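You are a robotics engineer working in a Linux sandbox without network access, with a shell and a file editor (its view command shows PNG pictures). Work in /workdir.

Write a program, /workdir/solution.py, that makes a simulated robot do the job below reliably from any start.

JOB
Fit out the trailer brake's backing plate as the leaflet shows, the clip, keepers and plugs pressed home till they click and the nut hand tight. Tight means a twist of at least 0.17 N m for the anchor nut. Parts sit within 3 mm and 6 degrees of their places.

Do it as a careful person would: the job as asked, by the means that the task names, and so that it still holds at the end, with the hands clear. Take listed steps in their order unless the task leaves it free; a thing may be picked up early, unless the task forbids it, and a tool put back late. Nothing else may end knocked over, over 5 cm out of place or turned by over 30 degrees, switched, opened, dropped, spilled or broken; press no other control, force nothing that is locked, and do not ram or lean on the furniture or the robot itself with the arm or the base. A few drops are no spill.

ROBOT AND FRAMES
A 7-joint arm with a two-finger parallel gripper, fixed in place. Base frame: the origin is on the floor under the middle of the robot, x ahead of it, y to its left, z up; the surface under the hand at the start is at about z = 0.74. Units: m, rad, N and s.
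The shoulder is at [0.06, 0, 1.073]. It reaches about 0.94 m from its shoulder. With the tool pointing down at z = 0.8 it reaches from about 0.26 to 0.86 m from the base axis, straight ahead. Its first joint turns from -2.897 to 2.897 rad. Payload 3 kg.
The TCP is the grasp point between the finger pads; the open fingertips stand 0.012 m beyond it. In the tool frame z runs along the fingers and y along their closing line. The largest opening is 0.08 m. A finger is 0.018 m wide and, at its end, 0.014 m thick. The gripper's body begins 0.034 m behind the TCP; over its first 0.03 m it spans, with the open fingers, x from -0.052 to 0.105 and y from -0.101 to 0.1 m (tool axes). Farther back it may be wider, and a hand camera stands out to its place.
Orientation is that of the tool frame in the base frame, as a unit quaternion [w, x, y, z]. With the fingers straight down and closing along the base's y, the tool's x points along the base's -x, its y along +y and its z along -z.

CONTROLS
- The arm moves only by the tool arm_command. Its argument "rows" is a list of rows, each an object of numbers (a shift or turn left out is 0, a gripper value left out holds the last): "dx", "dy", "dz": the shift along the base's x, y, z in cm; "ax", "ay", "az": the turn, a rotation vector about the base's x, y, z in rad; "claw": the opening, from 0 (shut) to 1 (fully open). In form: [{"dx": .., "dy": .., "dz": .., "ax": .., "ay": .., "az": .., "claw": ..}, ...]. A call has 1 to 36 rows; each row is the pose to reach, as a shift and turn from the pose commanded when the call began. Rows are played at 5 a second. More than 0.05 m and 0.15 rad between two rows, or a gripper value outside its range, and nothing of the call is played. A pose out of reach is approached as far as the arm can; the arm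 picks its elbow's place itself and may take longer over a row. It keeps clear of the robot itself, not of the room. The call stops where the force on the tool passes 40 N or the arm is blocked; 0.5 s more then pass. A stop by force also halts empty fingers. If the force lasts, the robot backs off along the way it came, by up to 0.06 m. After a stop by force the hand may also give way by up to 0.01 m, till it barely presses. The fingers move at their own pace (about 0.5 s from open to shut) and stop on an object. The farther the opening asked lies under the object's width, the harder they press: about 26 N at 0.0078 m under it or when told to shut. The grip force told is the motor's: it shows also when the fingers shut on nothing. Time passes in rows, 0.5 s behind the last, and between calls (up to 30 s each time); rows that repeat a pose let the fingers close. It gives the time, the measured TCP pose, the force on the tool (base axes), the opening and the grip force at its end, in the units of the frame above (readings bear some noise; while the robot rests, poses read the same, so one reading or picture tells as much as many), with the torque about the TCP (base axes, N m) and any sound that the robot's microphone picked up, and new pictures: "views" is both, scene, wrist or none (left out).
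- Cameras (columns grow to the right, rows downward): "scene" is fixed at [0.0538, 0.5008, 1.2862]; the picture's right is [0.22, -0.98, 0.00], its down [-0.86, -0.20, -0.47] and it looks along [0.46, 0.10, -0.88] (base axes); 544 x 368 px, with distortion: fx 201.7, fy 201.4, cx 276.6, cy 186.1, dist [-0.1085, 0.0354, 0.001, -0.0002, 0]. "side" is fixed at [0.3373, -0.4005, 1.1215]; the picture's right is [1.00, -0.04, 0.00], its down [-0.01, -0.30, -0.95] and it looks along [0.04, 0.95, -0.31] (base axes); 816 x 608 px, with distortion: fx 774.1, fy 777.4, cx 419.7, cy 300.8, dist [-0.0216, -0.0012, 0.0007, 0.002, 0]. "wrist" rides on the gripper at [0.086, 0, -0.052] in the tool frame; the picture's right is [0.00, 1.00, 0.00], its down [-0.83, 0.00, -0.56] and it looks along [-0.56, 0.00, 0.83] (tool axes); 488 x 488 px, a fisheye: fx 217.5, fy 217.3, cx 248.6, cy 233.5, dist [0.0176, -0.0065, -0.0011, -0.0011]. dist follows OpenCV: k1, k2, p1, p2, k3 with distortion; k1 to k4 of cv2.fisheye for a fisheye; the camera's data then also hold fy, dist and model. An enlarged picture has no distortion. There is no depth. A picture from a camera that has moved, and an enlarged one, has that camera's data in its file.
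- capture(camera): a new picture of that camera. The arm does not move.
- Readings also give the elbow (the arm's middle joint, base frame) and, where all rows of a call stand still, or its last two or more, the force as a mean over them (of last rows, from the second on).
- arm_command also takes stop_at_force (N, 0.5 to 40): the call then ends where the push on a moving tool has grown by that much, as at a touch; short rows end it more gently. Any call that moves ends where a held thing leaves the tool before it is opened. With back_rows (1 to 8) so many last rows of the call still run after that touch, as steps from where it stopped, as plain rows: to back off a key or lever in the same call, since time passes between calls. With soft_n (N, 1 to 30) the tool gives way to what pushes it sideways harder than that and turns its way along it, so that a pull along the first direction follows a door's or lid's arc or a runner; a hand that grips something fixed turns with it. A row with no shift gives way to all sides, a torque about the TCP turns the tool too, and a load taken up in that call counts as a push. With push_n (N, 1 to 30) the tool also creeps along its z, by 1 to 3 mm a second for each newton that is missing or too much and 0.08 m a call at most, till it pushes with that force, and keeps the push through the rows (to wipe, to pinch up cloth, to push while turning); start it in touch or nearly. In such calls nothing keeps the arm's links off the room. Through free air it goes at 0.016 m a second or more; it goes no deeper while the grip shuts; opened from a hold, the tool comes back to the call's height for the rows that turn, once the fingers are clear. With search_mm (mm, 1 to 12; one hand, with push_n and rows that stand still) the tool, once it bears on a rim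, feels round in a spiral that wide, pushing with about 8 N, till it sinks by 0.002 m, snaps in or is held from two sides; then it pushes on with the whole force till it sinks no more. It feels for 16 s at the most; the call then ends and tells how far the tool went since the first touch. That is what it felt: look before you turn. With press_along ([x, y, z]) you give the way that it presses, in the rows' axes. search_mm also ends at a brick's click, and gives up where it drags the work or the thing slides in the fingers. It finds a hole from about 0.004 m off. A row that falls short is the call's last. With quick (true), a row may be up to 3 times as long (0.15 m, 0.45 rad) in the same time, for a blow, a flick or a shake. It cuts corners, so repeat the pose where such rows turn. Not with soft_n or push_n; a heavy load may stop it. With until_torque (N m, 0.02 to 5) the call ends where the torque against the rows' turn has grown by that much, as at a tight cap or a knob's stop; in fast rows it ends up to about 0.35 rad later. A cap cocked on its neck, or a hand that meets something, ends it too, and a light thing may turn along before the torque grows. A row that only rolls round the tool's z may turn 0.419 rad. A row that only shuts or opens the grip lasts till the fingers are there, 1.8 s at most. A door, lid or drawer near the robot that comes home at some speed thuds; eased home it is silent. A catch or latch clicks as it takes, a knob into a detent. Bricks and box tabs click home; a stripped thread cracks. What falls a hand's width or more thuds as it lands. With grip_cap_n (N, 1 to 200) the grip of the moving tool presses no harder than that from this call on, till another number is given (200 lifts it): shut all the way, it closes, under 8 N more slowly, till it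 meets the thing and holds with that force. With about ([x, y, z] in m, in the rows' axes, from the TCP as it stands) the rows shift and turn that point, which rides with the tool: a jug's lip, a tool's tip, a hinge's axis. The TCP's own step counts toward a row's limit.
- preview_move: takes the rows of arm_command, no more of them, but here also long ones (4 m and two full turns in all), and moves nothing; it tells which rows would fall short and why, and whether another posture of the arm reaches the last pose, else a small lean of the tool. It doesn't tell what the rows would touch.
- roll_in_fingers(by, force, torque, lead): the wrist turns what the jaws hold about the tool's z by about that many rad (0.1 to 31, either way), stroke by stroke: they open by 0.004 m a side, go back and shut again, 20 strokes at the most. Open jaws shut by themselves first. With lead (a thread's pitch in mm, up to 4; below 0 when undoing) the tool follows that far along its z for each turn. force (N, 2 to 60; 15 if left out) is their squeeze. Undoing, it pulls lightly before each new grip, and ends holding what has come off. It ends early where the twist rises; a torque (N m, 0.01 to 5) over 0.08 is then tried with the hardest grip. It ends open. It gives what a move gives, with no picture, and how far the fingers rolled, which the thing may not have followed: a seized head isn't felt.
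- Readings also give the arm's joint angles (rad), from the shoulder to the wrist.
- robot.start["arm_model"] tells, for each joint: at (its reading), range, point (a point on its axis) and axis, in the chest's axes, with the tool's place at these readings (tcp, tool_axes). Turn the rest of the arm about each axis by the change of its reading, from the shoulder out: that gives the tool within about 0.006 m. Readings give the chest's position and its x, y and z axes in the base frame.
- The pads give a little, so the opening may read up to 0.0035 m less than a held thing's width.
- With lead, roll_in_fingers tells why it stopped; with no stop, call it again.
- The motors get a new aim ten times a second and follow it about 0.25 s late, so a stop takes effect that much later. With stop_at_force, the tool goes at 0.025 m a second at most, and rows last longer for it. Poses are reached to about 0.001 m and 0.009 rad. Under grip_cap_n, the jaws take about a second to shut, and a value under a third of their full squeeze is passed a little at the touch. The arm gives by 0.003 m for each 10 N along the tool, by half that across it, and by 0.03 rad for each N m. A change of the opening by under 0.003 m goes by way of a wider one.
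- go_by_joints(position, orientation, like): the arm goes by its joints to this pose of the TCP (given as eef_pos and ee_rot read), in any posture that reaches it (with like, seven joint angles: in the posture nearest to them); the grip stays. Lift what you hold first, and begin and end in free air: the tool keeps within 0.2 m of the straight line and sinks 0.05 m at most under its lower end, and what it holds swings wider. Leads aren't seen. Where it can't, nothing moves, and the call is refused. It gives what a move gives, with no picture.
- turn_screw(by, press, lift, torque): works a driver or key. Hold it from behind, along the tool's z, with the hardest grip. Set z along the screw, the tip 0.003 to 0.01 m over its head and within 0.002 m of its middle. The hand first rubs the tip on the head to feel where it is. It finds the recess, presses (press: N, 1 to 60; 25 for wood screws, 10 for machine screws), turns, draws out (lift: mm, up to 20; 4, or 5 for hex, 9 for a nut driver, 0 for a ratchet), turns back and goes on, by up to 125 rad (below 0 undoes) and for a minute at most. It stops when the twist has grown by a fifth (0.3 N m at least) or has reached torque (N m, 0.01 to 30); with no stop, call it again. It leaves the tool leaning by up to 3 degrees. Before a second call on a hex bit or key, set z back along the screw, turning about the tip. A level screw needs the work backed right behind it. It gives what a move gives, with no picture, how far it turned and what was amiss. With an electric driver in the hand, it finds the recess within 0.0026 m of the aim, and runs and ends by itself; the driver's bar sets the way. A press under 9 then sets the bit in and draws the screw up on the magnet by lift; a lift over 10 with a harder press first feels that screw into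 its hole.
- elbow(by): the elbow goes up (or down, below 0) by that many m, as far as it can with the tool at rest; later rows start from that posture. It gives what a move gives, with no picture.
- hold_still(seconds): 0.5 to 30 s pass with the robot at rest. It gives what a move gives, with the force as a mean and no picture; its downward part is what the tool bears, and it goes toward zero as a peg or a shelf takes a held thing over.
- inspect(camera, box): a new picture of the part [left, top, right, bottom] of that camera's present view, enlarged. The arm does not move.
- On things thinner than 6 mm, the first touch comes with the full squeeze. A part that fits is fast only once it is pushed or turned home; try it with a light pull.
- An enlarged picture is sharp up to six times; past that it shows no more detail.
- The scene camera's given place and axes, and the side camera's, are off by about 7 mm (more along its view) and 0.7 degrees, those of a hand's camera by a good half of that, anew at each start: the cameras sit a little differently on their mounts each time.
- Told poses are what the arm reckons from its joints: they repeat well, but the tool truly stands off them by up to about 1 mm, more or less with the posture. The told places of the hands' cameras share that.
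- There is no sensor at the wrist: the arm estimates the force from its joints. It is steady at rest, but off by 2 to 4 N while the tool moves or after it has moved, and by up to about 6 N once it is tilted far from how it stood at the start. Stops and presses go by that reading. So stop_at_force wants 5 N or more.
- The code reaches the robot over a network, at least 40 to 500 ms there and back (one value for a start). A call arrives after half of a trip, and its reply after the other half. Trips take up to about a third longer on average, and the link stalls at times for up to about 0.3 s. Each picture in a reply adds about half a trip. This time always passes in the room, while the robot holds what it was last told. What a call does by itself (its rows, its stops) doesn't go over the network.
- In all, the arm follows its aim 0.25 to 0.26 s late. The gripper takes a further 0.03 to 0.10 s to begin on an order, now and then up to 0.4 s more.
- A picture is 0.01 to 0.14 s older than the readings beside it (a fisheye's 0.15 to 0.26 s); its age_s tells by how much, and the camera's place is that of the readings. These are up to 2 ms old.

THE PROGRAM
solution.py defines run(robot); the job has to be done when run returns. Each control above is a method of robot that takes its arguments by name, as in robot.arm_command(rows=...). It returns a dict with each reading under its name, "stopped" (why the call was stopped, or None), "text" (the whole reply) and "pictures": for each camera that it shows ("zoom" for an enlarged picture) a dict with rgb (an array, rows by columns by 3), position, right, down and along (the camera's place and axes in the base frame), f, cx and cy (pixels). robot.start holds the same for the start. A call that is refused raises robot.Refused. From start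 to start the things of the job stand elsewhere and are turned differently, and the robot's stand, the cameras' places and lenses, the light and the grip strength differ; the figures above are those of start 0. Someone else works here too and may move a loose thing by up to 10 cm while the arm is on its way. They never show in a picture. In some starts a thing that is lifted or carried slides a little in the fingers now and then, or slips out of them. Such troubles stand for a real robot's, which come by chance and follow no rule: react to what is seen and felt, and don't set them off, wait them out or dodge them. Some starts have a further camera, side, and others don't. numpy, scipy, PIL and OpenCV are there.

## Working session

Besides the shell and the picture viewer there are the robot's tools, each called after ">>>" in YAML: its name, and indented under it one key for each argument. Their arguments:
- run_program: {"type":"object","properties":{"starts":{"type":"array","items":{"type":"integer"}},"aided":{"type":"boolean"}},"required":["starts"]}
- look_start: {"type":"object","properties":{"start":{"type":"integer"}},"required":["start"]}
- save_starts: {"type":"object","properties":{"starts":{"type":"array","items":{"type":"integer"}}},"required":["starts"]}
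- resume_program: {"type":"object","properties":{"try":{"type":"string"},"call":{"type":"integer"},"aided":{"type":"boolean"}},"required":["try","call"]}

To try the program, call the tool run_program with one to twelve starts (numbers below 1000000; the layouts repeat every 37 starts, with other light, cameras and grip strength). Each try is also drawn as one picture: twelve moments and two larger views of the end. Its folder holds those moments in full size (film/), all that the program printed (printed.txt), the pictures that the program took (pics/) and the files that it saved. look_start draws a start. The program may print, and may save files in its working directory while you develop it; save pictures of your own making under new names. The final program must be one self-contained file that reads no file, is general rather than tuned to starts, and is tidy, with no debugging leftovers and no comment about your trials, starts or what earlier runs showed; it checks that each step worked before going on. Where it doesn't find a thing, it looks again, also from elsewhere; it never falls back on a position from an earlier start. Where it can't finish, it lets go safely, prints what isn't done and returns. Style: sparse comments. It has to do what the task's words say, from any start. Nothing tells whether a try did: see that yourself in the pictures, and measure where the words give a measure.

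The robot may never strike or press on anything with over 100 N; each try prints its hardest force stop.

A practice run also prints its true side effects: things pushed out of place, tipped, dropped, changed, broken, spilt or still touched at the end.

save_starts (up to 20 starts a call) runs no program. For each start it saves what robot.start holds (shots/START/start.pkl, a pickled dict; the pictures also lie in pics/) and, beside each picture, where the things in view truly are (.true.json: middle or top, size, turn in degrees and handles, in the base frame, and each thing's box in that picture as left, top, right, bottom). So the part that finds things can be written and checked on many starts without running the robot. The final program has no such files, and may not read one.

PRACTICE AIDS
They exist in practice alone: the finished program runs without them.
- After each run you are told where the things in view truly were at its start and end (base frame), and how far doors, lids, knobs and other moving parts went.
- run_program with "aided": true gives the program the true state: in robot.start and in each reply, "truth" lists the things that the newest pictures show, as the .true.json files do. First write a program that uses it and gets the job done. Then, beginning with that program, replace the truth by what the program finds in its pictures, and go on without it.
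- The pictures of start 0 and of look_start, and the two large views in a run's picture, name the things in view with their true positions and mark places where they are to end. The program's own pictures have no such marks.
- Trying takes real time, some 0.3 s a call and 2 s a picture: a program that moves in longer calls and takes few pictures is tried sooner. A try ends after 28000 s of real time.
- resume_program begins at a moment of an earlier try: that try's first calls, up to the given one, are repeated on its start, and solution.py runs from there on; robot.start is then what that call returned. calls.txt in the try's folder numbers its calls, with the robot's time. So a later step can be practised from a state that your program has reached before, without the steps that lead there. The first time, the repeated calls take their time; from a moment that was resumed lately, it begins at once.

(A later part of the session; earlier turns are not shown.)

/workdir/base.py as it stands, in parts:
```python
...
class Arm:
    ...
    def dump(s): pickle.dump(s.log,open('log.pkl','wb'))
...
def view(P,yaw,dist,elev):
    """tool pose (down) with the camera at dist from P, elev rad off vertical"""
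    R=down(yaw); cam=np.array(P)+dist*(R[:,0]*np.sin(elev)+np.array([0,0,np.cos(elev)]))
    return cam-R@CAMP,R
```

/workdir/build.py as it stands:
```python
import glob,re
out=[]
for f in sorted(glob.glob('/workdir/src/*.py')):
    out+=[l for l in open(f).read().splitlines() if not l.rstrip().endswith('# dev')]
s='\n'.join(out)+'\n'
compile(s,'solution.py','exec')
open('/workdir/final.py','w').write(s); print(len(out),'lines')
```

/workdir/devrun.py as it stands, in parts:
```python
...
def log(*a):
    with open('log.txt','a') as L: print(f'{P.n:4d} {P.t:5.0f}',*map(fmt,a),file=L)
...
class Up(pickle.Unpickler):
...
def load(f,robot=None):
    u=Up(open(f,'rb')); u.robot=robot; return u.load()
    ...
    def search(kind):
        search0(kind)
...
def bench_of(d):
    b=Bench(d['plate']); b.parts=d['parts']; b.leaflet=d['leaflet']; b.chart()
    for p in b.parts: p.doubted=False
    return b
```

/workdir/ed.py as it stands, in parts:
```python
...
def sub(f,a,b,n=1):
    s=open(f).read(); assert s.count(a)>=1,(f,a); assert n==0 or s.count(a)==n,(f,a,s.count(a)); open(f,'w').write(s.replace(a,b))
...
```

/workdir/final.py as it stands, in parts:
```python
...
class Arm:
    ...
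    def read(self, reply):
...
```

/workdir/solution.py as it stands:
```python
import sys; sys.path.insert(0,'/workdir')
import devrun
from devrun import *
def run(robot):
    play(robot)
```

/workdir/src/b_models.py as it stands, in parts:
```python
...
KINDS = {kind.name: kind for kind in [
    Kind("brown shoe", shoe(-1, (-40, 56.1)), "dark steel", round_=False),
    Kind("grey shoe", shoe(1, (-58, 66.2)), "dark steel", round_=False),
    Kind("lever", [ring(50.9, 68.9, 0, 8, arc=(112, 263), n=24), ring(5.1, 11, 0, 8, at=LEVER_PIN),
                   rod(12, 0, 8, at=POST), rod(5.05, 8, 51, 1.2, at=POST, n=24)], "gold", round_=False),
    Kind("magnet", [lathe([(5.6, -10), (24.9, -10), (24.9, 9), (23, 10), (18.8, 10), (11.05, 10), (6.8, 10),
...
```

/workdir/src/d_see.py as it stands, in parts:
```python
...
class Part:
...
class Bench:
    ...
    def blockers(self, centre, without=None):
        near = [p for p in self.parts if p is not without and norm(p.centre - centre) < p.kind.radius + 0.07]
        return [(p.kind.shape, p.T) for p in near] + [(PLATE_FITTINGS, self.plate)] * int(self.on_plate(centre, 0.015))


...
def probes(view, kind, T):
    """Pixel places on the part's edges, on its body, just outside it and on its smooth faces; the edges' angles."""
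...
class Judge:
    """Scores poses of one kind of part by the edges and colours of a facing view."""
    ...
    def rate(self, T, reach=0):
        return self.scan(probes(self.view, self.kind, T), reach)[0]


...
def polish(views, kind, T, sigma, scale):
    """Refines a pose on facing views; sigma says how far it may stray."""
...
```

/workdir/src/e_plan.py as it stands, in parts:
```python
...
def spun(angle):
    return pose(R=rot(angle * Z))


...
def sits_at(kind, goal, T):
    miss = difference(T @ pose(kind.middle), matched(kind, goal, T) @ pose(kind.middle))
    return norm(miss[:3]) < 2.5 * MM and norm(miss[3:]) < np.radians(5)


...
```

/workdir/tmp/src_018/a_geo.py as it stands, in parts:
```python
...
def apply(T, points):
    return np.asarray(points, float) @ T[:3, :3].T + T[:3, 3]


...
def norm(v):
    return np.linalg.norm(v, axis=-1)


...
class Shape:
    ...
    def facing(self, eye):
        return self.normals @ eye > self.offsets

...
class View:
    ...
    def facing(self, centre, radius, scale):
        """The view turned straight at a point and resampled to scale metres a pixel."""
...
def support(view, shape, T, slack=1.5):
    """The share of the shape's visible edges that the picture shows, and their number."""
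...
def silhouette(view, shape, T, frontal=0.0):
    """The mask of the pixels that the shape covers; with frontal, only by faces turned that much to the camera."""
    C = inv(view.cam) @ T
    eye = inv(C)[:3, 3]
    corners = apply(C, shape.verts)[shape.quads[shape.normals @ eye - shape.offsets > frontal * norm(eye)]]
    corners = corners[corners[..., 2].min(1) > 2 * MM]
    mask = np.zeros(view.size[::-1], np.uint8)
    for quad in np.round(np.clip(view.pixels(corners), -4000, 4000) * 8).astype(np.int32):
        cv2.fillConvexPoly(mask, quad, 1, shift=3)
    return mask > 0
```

```bash
cd /workdir && sed -n 320,640p src/f_job.py; cat devrun.py
```

```text
        return self.held is not None

    def look_in_hand(self, also=()):
        """Measures how the part sits in the fingers. Gives the picture, or None if the part is gone."""
        if not self.still_held():
            return None
        arm, part, kind = self.arm, self.held, self.held.kind
        view = arm.picture(np.vstack([apply(arm.at @ self.hold, kind.sparse), *also]), 0.009)
        view.hand = hand_shape(self.width + 1.5 * MM), view.tool
        part.T, quality = find_in_hand(self.bench, view, kind, self.hold)
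        keep("in hand", [view], self, kind.name, view.tool @ self.hold, part.T)  # dev
        log("in hand", round(quality, 2), difference(inv(view.tool) @ part.T, self.hold) / MM, arm.opening / MM)  # dev
        self.hold = inv(view.tool) @ part.T
        return view

    def let_go(self, opening):
        part, self.held = self.held, None
        part.T = self.arm.at @ self.hold
        self.arm.grip(max(opening, self.arm.opening + 6.3 * MM * (self.arm.squeeze > 5)))
        self.back_out()
        return part

    def leave(self, opening):
        """Lets the held part go on the table."""
        part = self.let_go(opening)
        rest = at_rest(part.kind, part.T)
        part.T, part.confirmed = shifted(rest, -self.bench.gap(part.kind, rest) * Z), False

    def draw(self, reach, T, lift):
        """Draws the grasped part along to T, so low that it can't fall."""
        arm, level = self.arm, self.arm.at[2, 3]
        arm.go(shifted(arm.aim, lift * Z), step=0.004)
        arm.aim = arm.at
        arrived = self.slide(shifted(T, (level + lift - T[2, 3]) * Z), (), 15)
        self.slide(shifted(arm.aim, ((T[2, 3] if arrived else level) - arm.aim[2, 3]) * Z), force=10)
        log("drawn", lift / MM, difference(arm.at, T) / MM, arm.stopped, arm.opening / MM)  # dev
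        if self.still_held():
            self.hold = inv(reach.before)
            self.leave(reach.opening)

    def shove(self, part):
        """Moves a part that can't be grasped to a freer place, with the shut fingers."""
        arm, plan = self.arm, self.planner.shoving(part)
        log("nudge", plan and (plan[1], self.bench.plate[:3, :3].T @ plan[2] / MM, tilt_of(plan[0] @ FLIPPED)))  # dev
        if plan is None:
            return
        T, pressing, shift = plan
        self.planner.failed.append(T)
        if self.travel(shifted(T, 0.025 * Z), 0):
            arm.home_in(shifted(T, 0.02 * Z))
            self.slide(shifted(T, -2.5 * MM * pressing * Z), (2.5 * MM * pressing,), 9)
            log("nudge down", difference(arm.at, T) / MM, arm.stopped)  # dev
            if arm.at[2, 3] < T[2, 3] + (4 if pressing else 2.5) * MM:
                self.slide(shifted(arm.aim, shift + 3 * MM * unit(shift)), (), 15)
                log("nudge along", difference(arm.at, T) / MM, arm.stopped)  # dev
                gone = max(0, unit(shift) @ (arm.at[:3, 3] - T[:3, 3]) - 3 * MM) * (0.5 if pressing else 0.8)
                part.T, part.confirmed, part.play = shifted(part.T, gone * unit(shift)), False, 0.016
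                part.T = shifted(part.T, -max(0, self.bench.gap(part.kind, part.T)) * Z)
            self.back_out()

    def set_down(self):
        """Sets the held part down on a free spot, as near upright as the grasp allows."""
        arm, part, planner = self.arm, self.held, self.planner
        obstacles = Obstacles(self.bench, part)
        for allowed in (4 * MM, 8 * MM, 15 * MM, 30 * MM):
            spots = planner.free_spots(obstacles, part.kind, part.centre)
            _, T, opening = planner.laying(obstacles, spots, part.kind, inv(self.hold), self.width)
            if T is None and spots:
                T, opening = pose(spots[0], attitude(bearing(spots[0] - arm.shoulder))), self.width + 8 * MM
                T = shifted(T, (obstacles.depth(T, self.outline()) + 0.5 * MM) * Z)
            if T is None:
                break
            log("set down", self.bench.local(T[:3, 3]) / MM, "tool", tilt_of(T @ FLIPPED), "part", tilt_of(T @ self.hold))  # dev
            arrived = self.travel(shifted(T, 0.025 * Z))
            if not self.still_held():
                return
            if arrived:
                arm.aim = arm.at
                self.slide(shifted(T, -0.7 * MM * Z), (1.5 * MM,))
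                log("  down", difference(arm.at, T) / MM, arm.stopped)  # dev
                if arm.at[2, 3] < T[2, 3] + allowed:
                    self.leave(opening)
                    return
            planner.failed.append(T)
        raise Stuck(f"the {part.kind.name} could not be set down")

    # ------------------------------------------------------------ fitting

    def goal(self, step, plate=None):
        plate = self.bench.plate if plate is None else plate
        return plate @ (self.lever if step.on_lever else np.eye(4)) @ step.place

    def sight_goal(self, step, views):
        """The step's place as these pictures show it."""
        lever = KINDS["lever"]
        fitted = [p for p in self.bench.parts if p.fitted or p is self.held]
        for view in views:
            view.blockers = [(p.kind.shape, p.T) for p in fitted]
        plate = self.bench.plate
        sigma = [1 * MM] * 3 + [0.002, 0.002, 0.003]
        plate = refine(views[:1], PLATE, plate, (4, 3, 2), sigma)
        plate = refine(views, PLATE, plate, (6, 4, 3), sigma, self.bench.plate)
        if step.on_lever:
            for view in views:
                view.blockers = [(p.kind.shape, p.T) for p in fitted if p.kind is not lever] + [(PLATE_FITTINGS, plate)]
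            sigma = [0.5 * MM, 0.5 * MM, 0.02 * MM, 0.0002, 0.0002, 0.008]
            self.lever = inv(plate) @ refine(views, lever.shape, plate @ self.lever, (8, 5, 3, 3), sigma)
        keep("sight", views, self, plate)  # dev
        log("sight", difference(plate, self.bench.plate) / MM,  # dev
            *(["post", apply(self.lever, np.r_[POST, 0] * MM) / MM] if step.on_lever else []))  # dev
        return self.goal(step, plate)

    def plan_placing(self, step):
        """The tool's pose for letting go in the step's place, the opening, and how far the part then drops."""
        part, goal = self.held, self.goal(step)
        obstacles = self.planner.around_goal(part, goal)
        for early in (0, 1 * MM, 2.5 * MM):
            _, T, opening = self.planner.placing(obstacles, part.kind, shifted(goal, early * Z), inv(self.hold), self.width)
            if T is not None:
                return shifted(T, -early * Z), opening, early
        return None

    def lower(self, step, T, early):
        """Slides the held part down over its pins. True if it got far enough for what follows."""
        arm, entry = self.arm, step.entries[0]
        enough = {"press": entry - 1.5 * MM, "screw": entry - 2.5 * MM, None: early + 2.5 * MM}[step.fastening]
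        before = np.inf
        for force in (TOUCH, 11, 11, 11):
            arm.aim = arm.at
            self.slide(shifted(T, (early or -1 * MM) * Z), np.r_[step.entries + 1 * MM - early, 1 * MM], force)
            short = arm.at[2, 3] - T[2, 3]
            log("inserted", difference(arm.at, T) / MM, arm.stopped, arm.force)  # dev
            if short < enough or short > before - 1.5 * MM or not self.still_held():
                break
            before = short
        return short < enough

    def feel_for_hole(self, T):
        """Rubs the held part round on its pin till it sinks. Gives T, shifted to where it did."""
        arm = self.arm
        arm.play([arm.aim] * 2, touching=True, push_n=8, search_mm=4, press_along=[0, 0, -1])
        arm.aim = arm.at
        log("felt", difference(arm.at, T) / MM, arm.stopped, arm.force)  # dev
        return shifted(T, (arm.at[:3, 3] - T[:3, 3]) * [1, 1, 0])

    def press_home(self, T):
        """Pushes the held part down till it clicks."""
        arm = self.arm
        for depth, force in ((6 * MM, 24), (10 * MM, 34)):
            if not arm.clicked:
                self.slide(shifted(T, -depth * Z), np.arange(4) * 0.005, force)
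                log("pressed", force, difference(arm.at, T) / MM, arm.stopped, arm.force, arm.clicked)  # dev
                arm.go(arm.at)
        return arm.clicked

    def insert(self, step):
        """Brings the held part into its place. Gives the tool's pose for that place and the opening, or None."""
        arm, entry = self.arm, step.entries[0]
        for attempt in range(4):
            plan = self.plan_placing(step)
            if plan is None:
                return None
            T, opening, early = plan
            hover = shifted(T, (entry + 7 * MM) * Z)
            if attempt and norm(difference(hover, arm.aim)) < 0.1:
                arrived = arm.go(hover, step=0.01, rest=1)
            else:
                arrived = self.travel(hover)
            before = self.hold
            close = self.look_in_hand([self.goal(step)[:3, 3] + entry * Z] * step.kind.round)
            if close is None:
                return None
            if not arrived:
                self.planner.failed.append(T)
            if not arrived or norm(difference(self.hold, before) * [1, 1, 1, 0.03, 0.03, 0.03]) > 3 * MM:
                continue
            wide = arm.picture()
            wide.hand = close.hand
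            if self.plate_moved(wide):
                continue
            self.sighted = self.sight_goal(step, [wide, close])
            T = matched(step.kind, self.sighted, T @ self.hold) @ inv(self.hold)
            arm.home_in(shifted(T, (entry + 3 * MM) * Z))
            log("aligned", difference(arm.at, shifted(T, (entry + 3 * MM) * Z)) / MM, "early", early)  # dev
            if not self.still_held():
                return None
            arm.clicked = False
            down = self.lower(step, T, early)
            if not down and attempt and self.still_held():
                T = self.feel_for_hole(T)
                down = self.lower(step, T, early)
            if down and (step.fastening != "press" or self.press_home(T)):
                return (T, opening) if self.still_held() else None
            if not self.still_held():
                return None
            self.slide(shifted(arm.at, (T[2, 3] + entry + 7 * MM - arm.at[2, 3]) * Z), (), 14)
            if down and arm.stopped and arm.at[2, 3] < T[2, 3] + 1.5 * MM:
                return T, opening
        return None

    def screw_down(self, T):
        """Turns the nut down till it is tight. A nut that is tight from the first stroke isn't felt, so it is eased off."""
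        arm = self.arm
        for by, force in ((15, 15), (15, 15), (25, 15), (-2, 40), (25, 25), (-2, 40), (25, 25)):
            arm.read(self.robot.roll_in_fingers(by=by, force=force, lead=np.sign(by).item() * NUT_LEAD, torque=NUT_TORQUE))
            arm.aim, arm.claw = arm.at, arm.opening
            log("rolled", by, difference(arm.at, T) / MM, arm.stopped)  # dev
            if by > 0 and "torque asked" in str(arm.stopped):
                return True
            high = arm.at[2, 3] - T[2, 3]
            if high < -4 * MM:
                break
            arm.go(pose(T[:3, 3] + min(high, 4 * MM) * Z, swing(arm.at[:3, 2], T[:3, 2]) @ arm.at[:3, :3]), step=0.002)
        return False

    def seen_at(self, part, goal):
        """Whether a picture from here shows the part at the goal."""
        kind = part.kind
        part.T = matched(kind, goal, part.T)
        view = self.picture_of(part, 0.012)
        judge, sharp = Judge(self.bench, view, kind, part.centre, 0), 0.4 * kind.scale
        fits = [polish([view], kind, part.T @ spun(spin), [1 * MM] * 3 + [0.01, 0.01, 0.01 + 0.1 * kind.round], sharp)
                for spin in ((0, 0.26, 0.52, 0.78) if kind.name == "nut" else (0,))]
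        fit = max(fits, key=judge.rate)
        edges = support(view.facing(part.centre, 1.3 * kind.radius, sharp), kind.shape, fit)[0]
        keep("check", [view], self, kind.name, part.T, fit)  # dev
        log("check", round(judge.rate(fit), 2), round(edges, 2), difference(fit, part.T) / MM)  # dev
        return judge.rate(fit) + edges > 0.68 and sits_at(kind, goal, fit)

    def found_in_place(self, part, step):
        """Whether the part shows in the step's place from some side."""
        part.T = matched(part.kind, self.goal(step), part.T)
        for T in self.viewpoints(part):
            if self.travel(T, FULLY_OPEN):
                wide = self.arm.picture()
                self.plate_moved(wide)
                if self.seen_at(part, self.sight_goal(step, [wide])):
                    return True
        return False

    def attempt(self, step, part, views):
        """Takes a part, and fits it or sets it down more handily. True once it is fitted."""
        if step.fastening is None and sits_at(step.kind, self.goal(step), part.T):
            return True
        tucked_under = (part.kind.round and part.tries < 5 and self.bench.on_plate(part.centre, 0.02)
                        and self.bench.gap(part.kind, part.T) < -6 * MM)
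        reach = None if tucked_under else self.planner.direct(part, self.goal(step))
        direct = reach is not None
        reach = None if tucked_under else reach or self.planner.indirect(part)
        drawable = reach and not (direct or part.kind.round or self.bench.on_plate(part.centre, 0.05))
        way = drawable and self.planner.drawing(part, reach)
        if reach is None or not self.take(part, views, reach):
            log("no take", reach is not None)  # dev
            part.tries += 1
            if reach is None and part.tries == 1:
                self.mislaid = True
            elif reach is None:
                self.shove(part)
            return False
        if way:
            self.draw(reach, *way)
            return False
        seated = self.insert(step) if self.lift() and direct else None
        if seated is None:
            if self.still_held():
                self.set_down()
            elif step.fastening is None and norm((self.arm.at @ self.hold - self.goal(step))[:2, 3]) < 0.012:
                if self.found_in_place(part, step):
                    self.bench.parts.append(part)
                    self.mislaid = False
                    return True
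            return False
        T, opening = seated
        tight = step.fastening != "screw" or self.screw_down(T)
        self.let_go(opening)
        if not tight:
            raise Stuck("the nut did not come tight")
        if step.fastening == "press" or self.seen_at(part, self.sighted) or self.found_in_place(part, step):
            return True
        if step.fastening == "screw":
            raise Stuck("the nut is tight, but was not seen on its seat")
        return False

    def fit(self, step):
        for _ in range(16):
            part, views = self.find(step.kind)
            if self.attempt(step, part, views):
                part.T, part.fitted = matched(step.kind, self.goal(step), part.T), True
                self.bench.chart()
                return
        raise Stuck(f"the {step.kind.name} could not be fitted")

    def withdraw(self):
        """Sets down what is held and takes the hand clear."""
        arm = self.arm
        if self.still_held():
            self.set_down()
        if self.bench:
            over = apply(self.bench.plate, [0, -0.16, 0.26])
            self.travel(pose(over, attitude(yaw_and_lean(arm.aim[:3, :3])[0])), FULLY_OPEN)


def run(robot):
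    job, left = Job(robot), list(STEPS)
    try:
        job.get_bearings()
        while left:
            job.fit(left[0])
            left.pop(0)
    except (Stuck, robot.Refused) as trouble:
        print(f"Stopped: {trouble}. Not done: {', '.join(step.kind.name for step in left)}.")
    try:
        job.withdraw()
    except (Stuck, robot.Refused) as trouble:
        print(f"The hand is not clear: {trouble}.")
import sys,os,pickle,time,traceback,copy,io
sys.path.insert(0,'/workdir')
from dev import S,np
import sol
from sol import *
cv2.setNumThreads(1)
def fmt(x):
    if isinstance(x,np.ndarray): return '['+' '.join('%.1f'%v for v in x.ravel())+']'
    if isinstance(x,(float,np.floating)): return '%.2f'%x
    return str(x).replace('np.float64','')
class P:
    n=0; t=0; p=np.zeros(3); truth={}
    def __init__(s,robot): s.r=robot; s.start=robot.start; s.Refused=robot.Refused
    def __getattr__(s,name):
        f=getattr(s.r,name)
        def call(**k):
            o=f(**k); P.n+=1; P.t=o.get('time',P.t)
            for t in (o.get('truth') or []): P.truth[t['name'],tuple(np.round(t.get('centre',[0]),2))]=t
            with open('calls.log','a') as L:
                k2={a:(len(b) if a=='rows' else b) for a,b in k.items() if a!='box'}
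                extra=[l for l in o['text'].splitlines() if not l.startswith(('time','eef_pos','ee_rot','force','wrist_torque','opening','grip_force','joint','elbow','chest'))]
                if 'rows' in k:
                    r=k['rows'][-1]; c=np.array([r['dx'],r['dy'],r['dz']])*10; extra=['cmd',fmt(c),'err',fmt((np.array(o['eef_pos'])-P.p)*1e3-c)]+[e[:200] for e in extra if not e.startswith(('mean','hardest','stops so'))]
                P.p=np.array(o['eef_pos']) if 'eef_pos' in o else P.p
                print(P.n,fmt(P.t),name,k2,*( [fmt(np.array(o['eef_pos'])*1e3),fmt(np.array(o['force'])),o['opening'],o['grip_force'],np.round(o['joint angles'],2).tolist(),extra] if name not in('inspect','capture') else []),file=L)
            return o
        return call
def log(*a):
    with open('log.txt','a') as L: print(f'{P.n:4d} {P.t:5.0f}',*map(fmt,a),file=L)
class Pk(pickle.Pickler):
    def persistent_id(s,o):
        if isinstance(o,Kind): return ('k',o.name)
        if isinstance(o,Shape):
            for n,k in KINDS.items():
                if k.shape is o: return ('s',n)
            for n in ('PLATE','PLATE_FITTINGS','LEAFLET'):
                if getattr(sol,n) is o: return ('g',n)
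        if isinstance(o,P): return ('r','')
class Up(pickle.Unpickler):
    robot=None
    def persistent_load(s,i): return {'k':lambda n:KINDS[n],'s':lambda n:KINDS[n].shape,'g':lambda n:getattr(sol,n),'r':lambda n:s.robot}[i[0]](i[1])
def slim(v):
    v=copy.copy(v); v.blurred={}; v.covered=None; return v
def keep(tag,views,job,*a):
    os.makedirs('keep',exist_ok=True)
    with open(f'keep/{P.n:04d}_{tag.replace(" ","")}.pkl','wb') as f: Pk(f).dump(dict(tag=tag,views=[slim(v) for v in views],plate=job.bench.plate,leaflet=job.bench.leaflet,parts=job.bench.parts,hold=job.hold,width=job.width,lever=job.lever,opening=job.arm.opening,a=a))
def load(f,robot=None):
    u=Up(open(f,'rb')); u.robot=robot; return u.load()
def tilt_of(T): return round(float(np.degrees(angle_between(T[:3,2],Z))),1)
def log_stock(b):
    log('stock',len(b.parts),'; '.join(f"{p.kind.name} {fmt(b.local(p.centre)[:2]*1e3)} {tilt_of(p.T):.0f} q{p.quality:.2f}" for p in b.parts if not p.fitted))
sol.log,sol.keep,sol.tilt_of,sol.log_stock=log,keep,tilt_of,log_stock
def save(job,k):
    os.makedirs('state',exist_ok=True)
    b=job.bench
    with open(f'state/{k:02d}.pkl','wb') as f: Pk(f).dump(dict(n=P.n,plate=b.plate,leaflet=b.leaflet,parts=b.parts,lever=job.lever,arm={a:v for a,v in vars(job.arm).items() if a!='robot'}))
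def play(robot,resume=None,first=0,last=17,only=None,then=None,setup=None):
    robot=P(robot)
    if resume: robot.start=dict(pickle.load(open('/workdir/shots/0/start.pkl','rb')),**{k:v for k,v in robot.start.items() if k!='pictures'})
    if resume: robot.start['pictures']=pickle.load(open(resume+'/start.pkl','rb'))
    pickle.dump(robot.start['pictures'],open('start.pkl','wb'))
    job=Job(robot)
    try:
        if resume:
            d=load(f'{resume}/state/{first:02d}.pkl'); P.n=d['n']
            vars(job.arm).update(d['arm']); job.bench=Bench(d['plate']); job.bench.parts=d['parts']; job.lever=d['lever']
            job.bench.leaflet=d['leaflet']; job.bench.chart()
            job.planner=Planner(job.arm,job.bench)
            if job.lever is None: job.lever=np.eye(4)
        else: job.get_bearings()
        if setup: setup(job)
        for k,step in enumerate(STEPS):
            if k<first or k>=last or (only and k not in only): continue
            save(job,k); log('=====',k,step.kind.name,'cpu',time.process_time())
            job.fit(step)
        if then: then(job)
        save(job,last); log('done'); job.withdraw()
    except Exception: log(traceback.format_exc()); print(traceback.format_exc()[-600:])
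from dev import NAMES
import re
def start_no(): return int(re.findall(r'start(\d+)',os.getcwd())[-1])
def stress(job,steps,seed,inject=True,rmax=0.145):
    """drop the part of each of these steps once on its way, over the plate"""
    rng=np.random.default_rng(seed); arm=job.arm; st=dict(on=False,truth=[]); fit0,travel0,read0,search0=job.fit,job.travel,arm.read,job.search_plate
    def travel(T,claw=None):
        if not(st['on'] and job.held and job.bench.on_plate(T[:3,3])): return travel0(T,claw)
        play0=arm.play
        def play(poses,**k):
            poses=[T for A,B in zip([arm.aim]+poses,poses) for T in short_steps(A,B)]
            ok=[i for i,Q in enumerate(poses[:-3]) if norm(job.bench.local(Q[:3,3])[:2])<rmax and norm(Q[:2,3]-poses[-1][:2,3])>0.02]
            if not ok: return play0(poses,**k)
            i=int(rng.choice(ok)); st['on']=False
            if i>20: play0(poses[:i-10]); poses=poses[i-10:]; i=10
            rows=[dict(zip(("dx","dy","dz","ax","ay","az"),(difference(Q,arm.aim)*[100,100,100,1,1,1]).tolist()),claw=(job.width+0.006)/0.08 if j>=i else 0) for j,Q in enumerate(poses[:i+3])]
            log('DROP',job.held.kind.name,job.bench.local(poses[i][:3,3])/MM)
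            arm.read(job.robot.arm_command(rows=rows)); arm.aim=arm.at; arm.grip(0); arm.stopped='left the tool'; return False
        arm.play=play
        try: return travel0(T,claw)
        finally: del arm.play
    def search(kind):
        search0(kind)
    def truth_of(kind):
        b=job.bench; out=[]
        for t in P.truth.values():
            if NAMES.get(t['name'])==kind.name: out.append((np.array(t['centre']),t['tilt'],t['yaw']))
        return out
    survey0=job.survey
    def survey(kind):
        P.truth={}; survey0(kind); b=job.bench
        for c,tilt,yaw in truth_of(kind):
            near=[p for p in b.parts if p.kind is kind and norm(p.centre-c)<(0.008 if kind.round else 0.035)]
            if near and near[0].fitted: continue
            log('TRUTH',kind.name,b.local(c)/MM,tilt,yaw,'seen' if near else 'MISSED')
            if not near and inject:
                b.parts=[p for p in b.parts if p.fitted or p.kind is not kind or any(norm(p.centre-c2)<0.008 for c2,_,_ in truth_of(kind))]
                b.parts.append(Part(kind,pose(c-kind.middle)))
    def fit(step):
        st['on']=STEPS.index(step) in steps
        try: fit0(step)
        except Stuck as e:
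            log('STUCK',e)
            if job.still_held(): job.set_down()
            if STEPS.index(step) in (0,4,5): raise
    job.travel,job.fit,job.survey=travel,fit,survey
def bench_of(d):
    b=Bench(d['plate']); b.parts=d['parts']; b.leaflet=d['leaflet']; b.chart()
    for p in b.parts: p.doubted=False
    return b
```

```bash
cd /workdir && ls runs | tail -14; grep -n -E "=====|pregrasp 0.00|check 0.00|examine grey|no take|lost" runs/019_start45/log.txt | head -40; cat show.py; grep -h -B0 -A0 "check" runs/018*/log.txt runs/019*/log.txt | awk '{print $4, $5, $4+$5}' | sort -k3 -n | head -30
```

```text
018_start35
018_start36
019_start37
019_start38
019_start39
019_start40
019_start41
019_start42
019_start43
019_start44
019_start45
019_start46
019_start47
019_start48
3:  34    53 ===== 0 lever cpu 15.98
13:  55   113 ===== 1 green spring cpu 19.95
24:  74   152 ===== 2 magnet cpu 22.13
35:  93   190 ===== 3 clip cpu 24.89
52: 128   266 ===== 4 brown shoe cpu 31.09
62: 150   321 ===== 5 grey shoe cpu 37.74
63: 154   333 examine grey shoe [('grey shoe', (0.84))] moved [4.9 3.7 0.5] tilt 0.60 gap 0.39
67: 168   366 examine grey shoe [('grey shoe', (0.88))] moved [-0.4 -0.4 0.5] tilt 0.40 gap 0.31
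68: 171   372 pregrasp 0.00 shift [-0.1 0.1 -0.5] astray 0.47 tool tilt 0.40 hold [0.0 -121.7 35.2] open 15.00
69: 171   372 no take True
70: 175   380 examine grey shoe [('grey shoe', (0.87))] moved [0.1 0.0 -0.2] tilt 0.40 gap 0.26
71: 177   386 pregrasp 0.00 shift [-0.4 0.0 -0.3] astray 0.48 tool tilt 0.40 hold [0.0 -121.7 35.2] open 15.00
78: 191   420 check 0.00 0.76 [0.7 0.0 -0.4 -2.8 -3.7 -3.0]
79: 191   420 ===== 6 plug cpu 44.81
91: 215   466 ===== 7 plug cpu 47.43
103: 238   512 ===== 8 adjuster cpu 49.76
114: 260   558 ===== 9 seat cpu 52.16
125: 281   600 ===== 10 seat cpu 55.09
136: 303   647 ===== 11 red spring cpu 58.26
147: 324   689 ===== 12 red spring cpu 60.96
165: 360   777 ===== 13 keeper cpu 66.07
182: 396   855 ===== 14 keeper cpu 71.34
192: 417   898 ===== 15 washer cpu 73.63
203: 438   941 ===== 16 nut cpu 75.91
import sys,glob
from devrun import *
from dev import overlay,Image
run=glob.glob(f'/workdir/runs/{sys.argv[1]}')[0]
fs=[f for pat in sys.argv[2:] for f in sorted(glob.glob(f'{run}/keep/{pat}.pkl'))]
ims=[]
for f in fs:
    d=load(f); a=d['a']
    for v in d['views'][:2]:
        if d['tag']=='sight': items=[(PLATE,a[0])]+([(KINDS['lever'].shape,a[0]@d['lever'])] if d['lever'] is not None else [])
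        elif d['tag']=='examine': items=[(KINDS[a[2]].shape,a[3])]
        elif d['tag'] in('survey','plate'): items=[]
        else: items=[(KINDS[a[0]].shape,a[2])]
        im=overlay(v,items,1,7); cv2.putText(im,f.split('/')[-1][:-4],(4,14),0,0.5,(255,255,0)); ims.append(np.pad(im,((0,488-im.shape[0]),(0,488-im.shape[1]),(0,0))))
n=min(len(ims),4 if len(ims)>9 else 3); ims+=[ims[0]*0]*(-len(ims)%n)
im=np.vstack([np.hstack(ims[k:k+n]) for k in range(0,len(ims),n)])
if n==4: im=cv2.resize(im,None,fx=0.75,fy=0.75,interpolation=cv2.INTER_AREA)
Image.fromarray(im).save('/workdir/tmp/s.png')
  0
  0
  0
  0
  0
  0
  0
  0
  0
  0
  0
  0
  0
  0
  0
  0
  0
  0
  0
  0
  0
  0
  0
  0
  0
  0
  0
  0
  0
  0
```

```bash
cd /workdir && export OMP_NUM_THREADS=1; python3 show.py 019_start45 '0171_pregrasp' '0191_check' '*018*_inhand'; cat > t29.py <<'E'
from devrun import *
for f in ('0171_pregrasp','0191_check'):
    d=load(f'runs/019_start45/keep/{f}.pkl'); b=bench_of(d); v=d['views'][0]; k=KINDS[d['a'][0]]; T=d['a'][2]
    j=Judge(b,v,k,apply(T,k.middle),0)
    g,a=probes(j.view,k,T); print([len(x) for x in g], j.view.size, norm(v.cam[:3,3]-apply(T,k.middle)), inv(T)[:3,:3]@v.cam[:3,3]+inv(T)[:3,3])
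E
python3 t29.py; python3 - <<'E'
import glob,re
rows=[]
for f in glob.glob('/workdir/runs/01[89]*/log.txt'):
    kind=None
    for l in open(f):
        if '=====' in l: kind=' '.join(l.split()[4:-2])
        m=re.search(r'check ([\d.-]+) ([\d.]+)',l)
        if m: rows.append((float(m[1])+float(m[2]),kind,m[1],m[2],f.split('/')[-2]))
rows.sort()
for r in rows[:25]: print(r)
print(len(rows))
E
```

```text
[428, 0, 58, 61] [157 157] 0.14314753805356423 [0.1381135  0.06594738 0.13041657]
[407, 0, 59, 59] [157 157] 0.1420351748089918 [0.13703954 0.06443366 0.13046142]
(0.19, 'seat', '-0.00', '0.19', '018_start30')
(0.62, 'green spring', '0.29', '0.33', '018_start32')
(0.6799999999999999, 'nut', '0.18', '0.50', '019_start43')
(0.69, 'nut', '0.18', '0.51', '019_start37')
(0.73, 'nut', '0.18', '0.55', '018_start28')
(0.74, 'nut', '0.20', '0.54', '018_start31')
(0.76, 'grey shoe', '0.00', '0.76', '019_start45')
(0.77, 'nut', '0.20', '0.57', '018_start26')
(0.78, 'nut', '0.20', '0.58', '018_start27')
(0.82, 'nut', '0.22', '0.60', '019_start39')
(0.85, 'nut', '0.21', '0.64', '018_start32')
(0.85, 'nut', '0.22', '0.63', '019_start43')
(0.85, 'nut', '0.23', '0.62', '018_start25')
(0.85, 'nut', '0.23', '0.62', '019_start48')
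(0.85, 'nut', '0.24', '0.61', '019_start45')
(0.86, 'nut', '0.23', '0.63', '018_start36')
(0.8700000000000001, 'nut', '0.19', '0.68', '018_start35')
(0.88, 'nut', '0.22', '0.66', '019_start42')
(0.8800000000000001, 'nut', '0.20', '0.68', '019_start41')
(0.89, 'nut', '0.23', '0.66', '018_start34')
(0.9099999999999999, 'nut', '0.22', '0.69', '019_start44')
(0.9199999999999999, 'nut', '0.21', '0.71', '019_start40')
(0.92, 'nut', '0.26', '0.66', '019_start47')
(0.9299999999999999, 'nut', '0.23', '0.70', '018_start29')
(0.96, 'nut', '0.25', '0.71', '019_start46')
286
```

View /workdir/tmp/s.png

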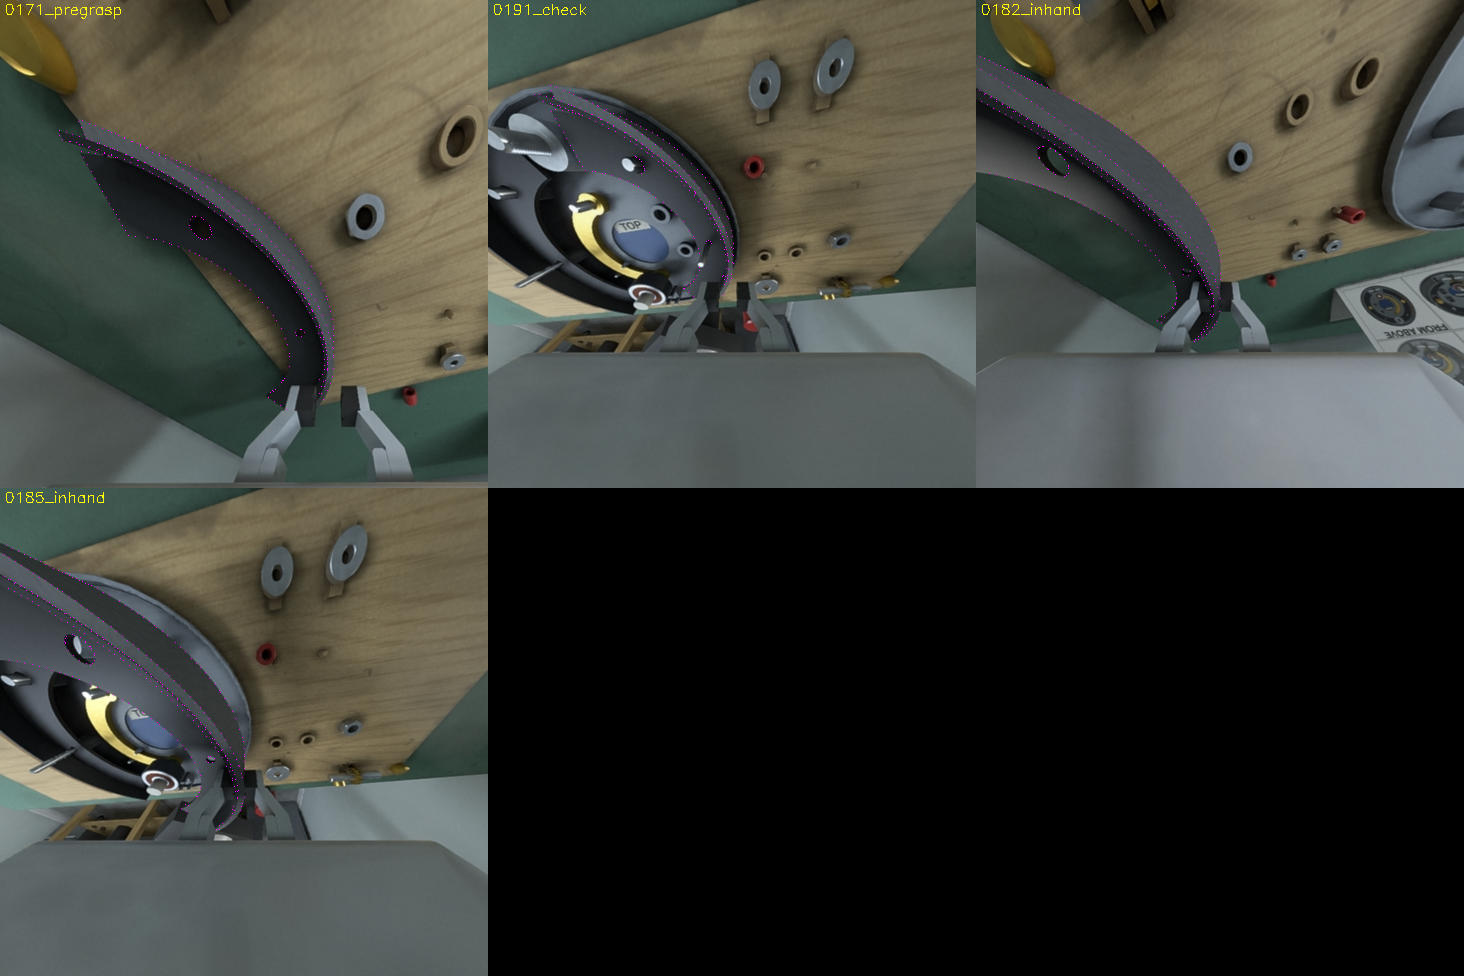

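```bash
cd /workdir && export OMP_NUM_THREADS=1; cp -r src tmp/src_019; cat ed.py; cat > t30.py <<'E'
import glob,sys
from devrun import *
out={}
for f in sorted(glob.glob('runs/019*/keep/*_examine.pkl')+glob.glob('runs/019*/keep/*_pregrasp.pkl')+glob.glob('runs/019*/keep/*_check.pkl')):
    d=load(f); a=d['a']; name,T=(a[2],a[3]) if d['tag']=='examine' else (a[0],a[2]); k=KINDS[name]
    if k.round: continue
    b=bench_of(d)
    out[f]=(name,d['tag'],np.mean([Judge(b,v,k,apply(T,k.middle),0).rate(T) for v in d['views']]))
pickle.dump(out,open(sys.argv[1],'wb'))
E
python3 t30.py tmp/r_old.pkl
cat > tmp/e.py <<'E'
from ed import *
sub(A,"""    corners = apply(C, shape.verts)[shape.quads[shape.normals @ eye - shape.offsets > frontal * norm(eye)]]
""","""    turned = shape.normals @ eye - shape.offsets > frontal * norm(eye - shape.verts[shape.quads[:, 0]])
    corners = apply(C, shape.verts)[shape.quads[turned]]
""")
E
PYTHONPATH=. python3 tmp/e.py; python3 t30.py tmp/r_new.pkl; python3 - <<'E'
import pickle,numpy as np
a,b=(pickle.load(open(f'/workdir/tmp/r_{n}.pkl','rb')) for n in('old','new'))
import collections
g=collections.defaultdict(list)
for f in a: g[a[f][:2]].append((a[f][2],b[f][2]))
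for k,v in sorted(g.items()):
    v=np.array(v); print(k,len(v),'old',v[:,0].min().round(2),v[:,0].mean().round(2),'new',v[:,1].min().round(2),v[:,1].mean().round(2),'maxdiff',np.abs(v[:,0]-v[:,1]).max().round(2))
E
```

```text
A,B,C,D,E,F=['/workdir/src/'+x for x in ('a_geo.py','b_models.py','c_arm.py','d_see.py','e_plan.py','f_job.py')]
def sub(f,a,b,n=1):
    s=open(f).read(); assert s.count(a)>=1,(f,a); assert n==0 or s.count(a)==n,(f,a,s.count(a)); open(f,'w').write(s.replace(a,b))
def between(f,a,b,new):
    """replace from the start of a up to (not including) b; b=None: to the end"""
    s=open(f).read(); assert s.count(a)==1,(f,a,s.count(a)); i=s.index(a); j=len(s) if b is None else s.index(b,i+1)
    open(f,'w').write(s[:i]+new+s[j:])
('brown shoe', 'check') 12 old 0.41 0.45 new 0.4 0.44 maxdiff 0.04
('brown shoe', 'examine') 13 old 0.7 0.73 new 0.71 0.73 maxdiff 0.02
('brown shoe', 'pregrasp') 13 old 0.63 0.69 new 0.65 0.69 maxdiff 0.07
('grey shoe', 'check') 12 old 0.0 0.44 new 0.47 0.49 maxdiff 0.47
('grey shoe', 'examine') 15 old 0.75 0.78 new 0.75 0.78 maxdiff 0.0
('grey shoe', 'pregrasp') 15 old 0.0 0.63 new 0.71 0.77 maxdiff 0.79
('lever', 'check') 12 old 0.63 0.66 new 0.63 0.65 maxdiff 0.03
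('lever', 'examine') 12 old 0.73 0.77 new 0.73 0.77 maxdiff 0.0
('lever', 'pregrasp') 12 old 0.65 0.68 new 0.62 0.66 maxdiff 0.04
```

```bash
cd /workdir && export OMP_NUM_THREADS=1; cat > t31.py <<'E'
# absent-part scores of the seen_at check
import glob,sys,collections
from devrun import *
def score(b,view,kind,goal):
    part=Part(kind,goal)
    view.blockers=b.blockers(part.centre,None)
    judge, sharp = Judge(b, view, kind, part.centre, 0), 0.4 * kind.scale
    fits = [polish([view], kind, part.T @ spun(spin), [1 * MM] * 3 + [0.01, 0.01, 0.01 + 0.1 * kind.round], sharp) for spin in ((0, 0.26, 0.52, 0.78) if kind.name == "nut" else (0,))]
    fit = max(fits, key=judge.rate)
    edges = support(view.facing(part.centre, 1.3 * kind.radius, sharp), kind.shape, fit)[0]
    return judge.rate(fit),edges,sits_at(kind,goal,fit)
g=collections.defaultdict(list)
nxt={'washer':[16],'seat':[11,12],'green spring':[2],'red spring':[13,14]}
for f in sorted(glob.glob('runs/019*/keep/*_check.pkl')):
    d=load(f); name=d['a'][0]
    if name not in nxt: continue
    b=bench_of(d); T=d['a'][2]
    st=min((STEPS[i] for i in nxt[name]),key=lambda s:norm((d['plate']@(d['lever'] if s.on_lever else np.eye(4))@s.place)[:3,3]-T[:3,3]))
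    goal=d['plate']@(d['lever'] if st.on_lever else np.eye(4))@st.place
    r=score(b,d['views'][0],st.kind,goal); g[st.kind.name].append((round(r[0]+r[1],2),r[2]))
for k,v in g.items(): print(k,sorted(v)[::-1][:12])
E
python3 t31.py
```

```text
magnet [(0.45, np.True_), (0.44, np.True_), (0.4, np.True_), (0.4, np.True_), (0.4, np.True_), (0.4, np.True_), (0.39, np.True_), (0.39, np.True_), (0.39, np.True_), (0.38, np.True_), (0.36, np.True_), (0.36, np.True_)]
red spring [(0.25, np.True_), (0.23, np.True_), (0.21, np.True_), (0.17, np.True_), (0.16, np.True_), (0.16, np.True_), (0.15, np.True_), (0.14, np.True_), (0.14, np.True_), (0.12, np.True_), (0.12, np.True_), (0.12, np.True_)]
keeper [(0.37, np.True_), (0.29, np.True_), (0.28, np.True_), (0.24, np.True_), (0.24, np.True_), (0.23, np.True_), (0.23, np.True_), (0.21, np.True_), (0.21, np.True_), (0.2, np.True_), (0.19, np.True_), (0.18, np.True_)]
nut [(0.44, np.True_), (0.4, np.True_), (0.4, np.True_), (0.4, np.True_), (0.39, np.True_), (0.38, np.True_), (0.38, np.True_), (0.37, np.True_), (0.37, np.True_), (0.37, np.True_), (0.37, np.True_), (0.36, np.True_)]
```

```bash
cd /workdir && export OMP_NUM_THREADS=1; cat > tmp/e.py <<'E'
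from ed import *
sub(F,"return judge.rate(fit) + edges > 0.68 and","return judge.rate(fit) + edges > 0.6 and")
sub(F,"""    except (Stuck, robot.Refused) as trouble:
        print(f"Stopped""","""    except Exception as trouble:
        print(f"Stopped""")
sub(F,"""    except (Stuck, robot.Refused) as trouble:
        print(f"The hand is""","""    except Exception as trouble:
        print(f"The hand is""")
E
PYTHONPATH=. python3 tmp/e.py; python3 build.py; python3 -m pyflakes final.py 2>&1 | head; cat > lint.py <<'E'
import ast,re,collections
src=open('/workdir/final.py').read(); t=ast.parse(src)
loads=collections.Counter(); attrs=collections.Counter()
for n in ast.walk(t):
    if isinstance(n,ast.Name) and isinstance(n.ctx,ast.Load): loads[n.id]+=1
    if isinstance(n,ast.Attribute) and isinstance(n.ctx,ast.Load): attrs[n.attr]+=1
for n in t.body:
    if isinstance(n,(ast.FunctionDef,ast.ClassDef)) and not loads[n.name] and n.name!='run': print('unused',n.name)
    if isinstance(n,ast.Assign):
        for x in ast.walk(n):
            if isinstance(x,ast.Name) and isinstance(x.ctx,ast.Store) and not loads[x.id]: print('unused const',x.id)
    if isinstance(n,ast.ClassDef):
        for m in n.body:
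            if isinstance(m,ast.FunctionDef) and not attrs[m.name] and m.name!='__init__': print('unused method',n.name,m.name)
for n in ast.walk(t):
    if isinstance(n,ast.Attribute) and isinstance(n.ctx,ast.Store) and not attrs[n.attr]: print('unused attr',n.attr,n.lineno)
    if isinstance(n,ast.FunctionDef):
        st={x.id for x in ast.walk(n) if isinstance(x,ast.Name) and isinstance(x.ctx,ast.Store)}|{a.arg for a in n.args.args}
        ld={x.id for x in ast.walk(n) if isinstance(x,ast.Name) and isinstance(x.ctx,ast.Load)}
        for v in st-ld-{'_','self'}: print('unused local',n.name,v,n.lineno)
import builtins
defined={n.name for n in ast.walk(t) if isinstance(n,(ast.FunctionDef,ast.ClassDef))}|{x.id for x in ast.walk(t) if isinstance(x,ast.Name) and isinstance(x.ctx,ast.Store)}|{a.arg for n in ast.walk(t) if isinstance(n,ast.arguments) for a in n.args+n.kwonlyargs+[x for x in (n.vararg,n.kwarg) if x]}|set(dir(builtins))|{'np','cv2','functools','itertools','ConvexHull','Rotation','trouble'}
print('undefined',set(loads)-defined)
print('long lines',[(i+1,len(l)) for i,l in enumerate(src.splitlines()) if len(l)>125])
print([ (i+1,l.strip()) for i,l in enumerate(src.splitlines()) if re.search(r'#(?! -----)',l)])
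E
python3 lint.py
```

```text
2342 lines
python3.13: No module named pyflakes
unused local hexagon drawn 465
unused local look_in_hand quality 2049
unused attr force 618
undefined set()
long lines [(1124, 126), (1189, 126), (1652, 131), (1653, 127), (1659, 128), (1719, 126), (1724, 129)]
[(399, "# Plate frame, in mm: origin in the middle of the plate's face, y toward its TOP mark."), (955, "# Log red over green, log blue over green (both against the plate's grey), and their spread."), (1329, "# One picture tells little of a small part's distance, and parts slide downward rather than sideways."), (1343, '# The round band that the fingers take: its radius and its ends along the axis, in mm.'), (1440, 'dip = max(0, (R @ rot(askew * X))[:, 2] @ outward)  # The inner finger then hangs lower, over the web.'), (1630, 'beyond = floor.copy()  # What the part already leans on or lies under is not in its way.'), (1854, "# With the plate in the middle of each picture, the camera's roll can't be told from the plate's turn."), (2015, 'part.doubted = True  # Moved, or only hidden from here: the next close look tells.')]
```

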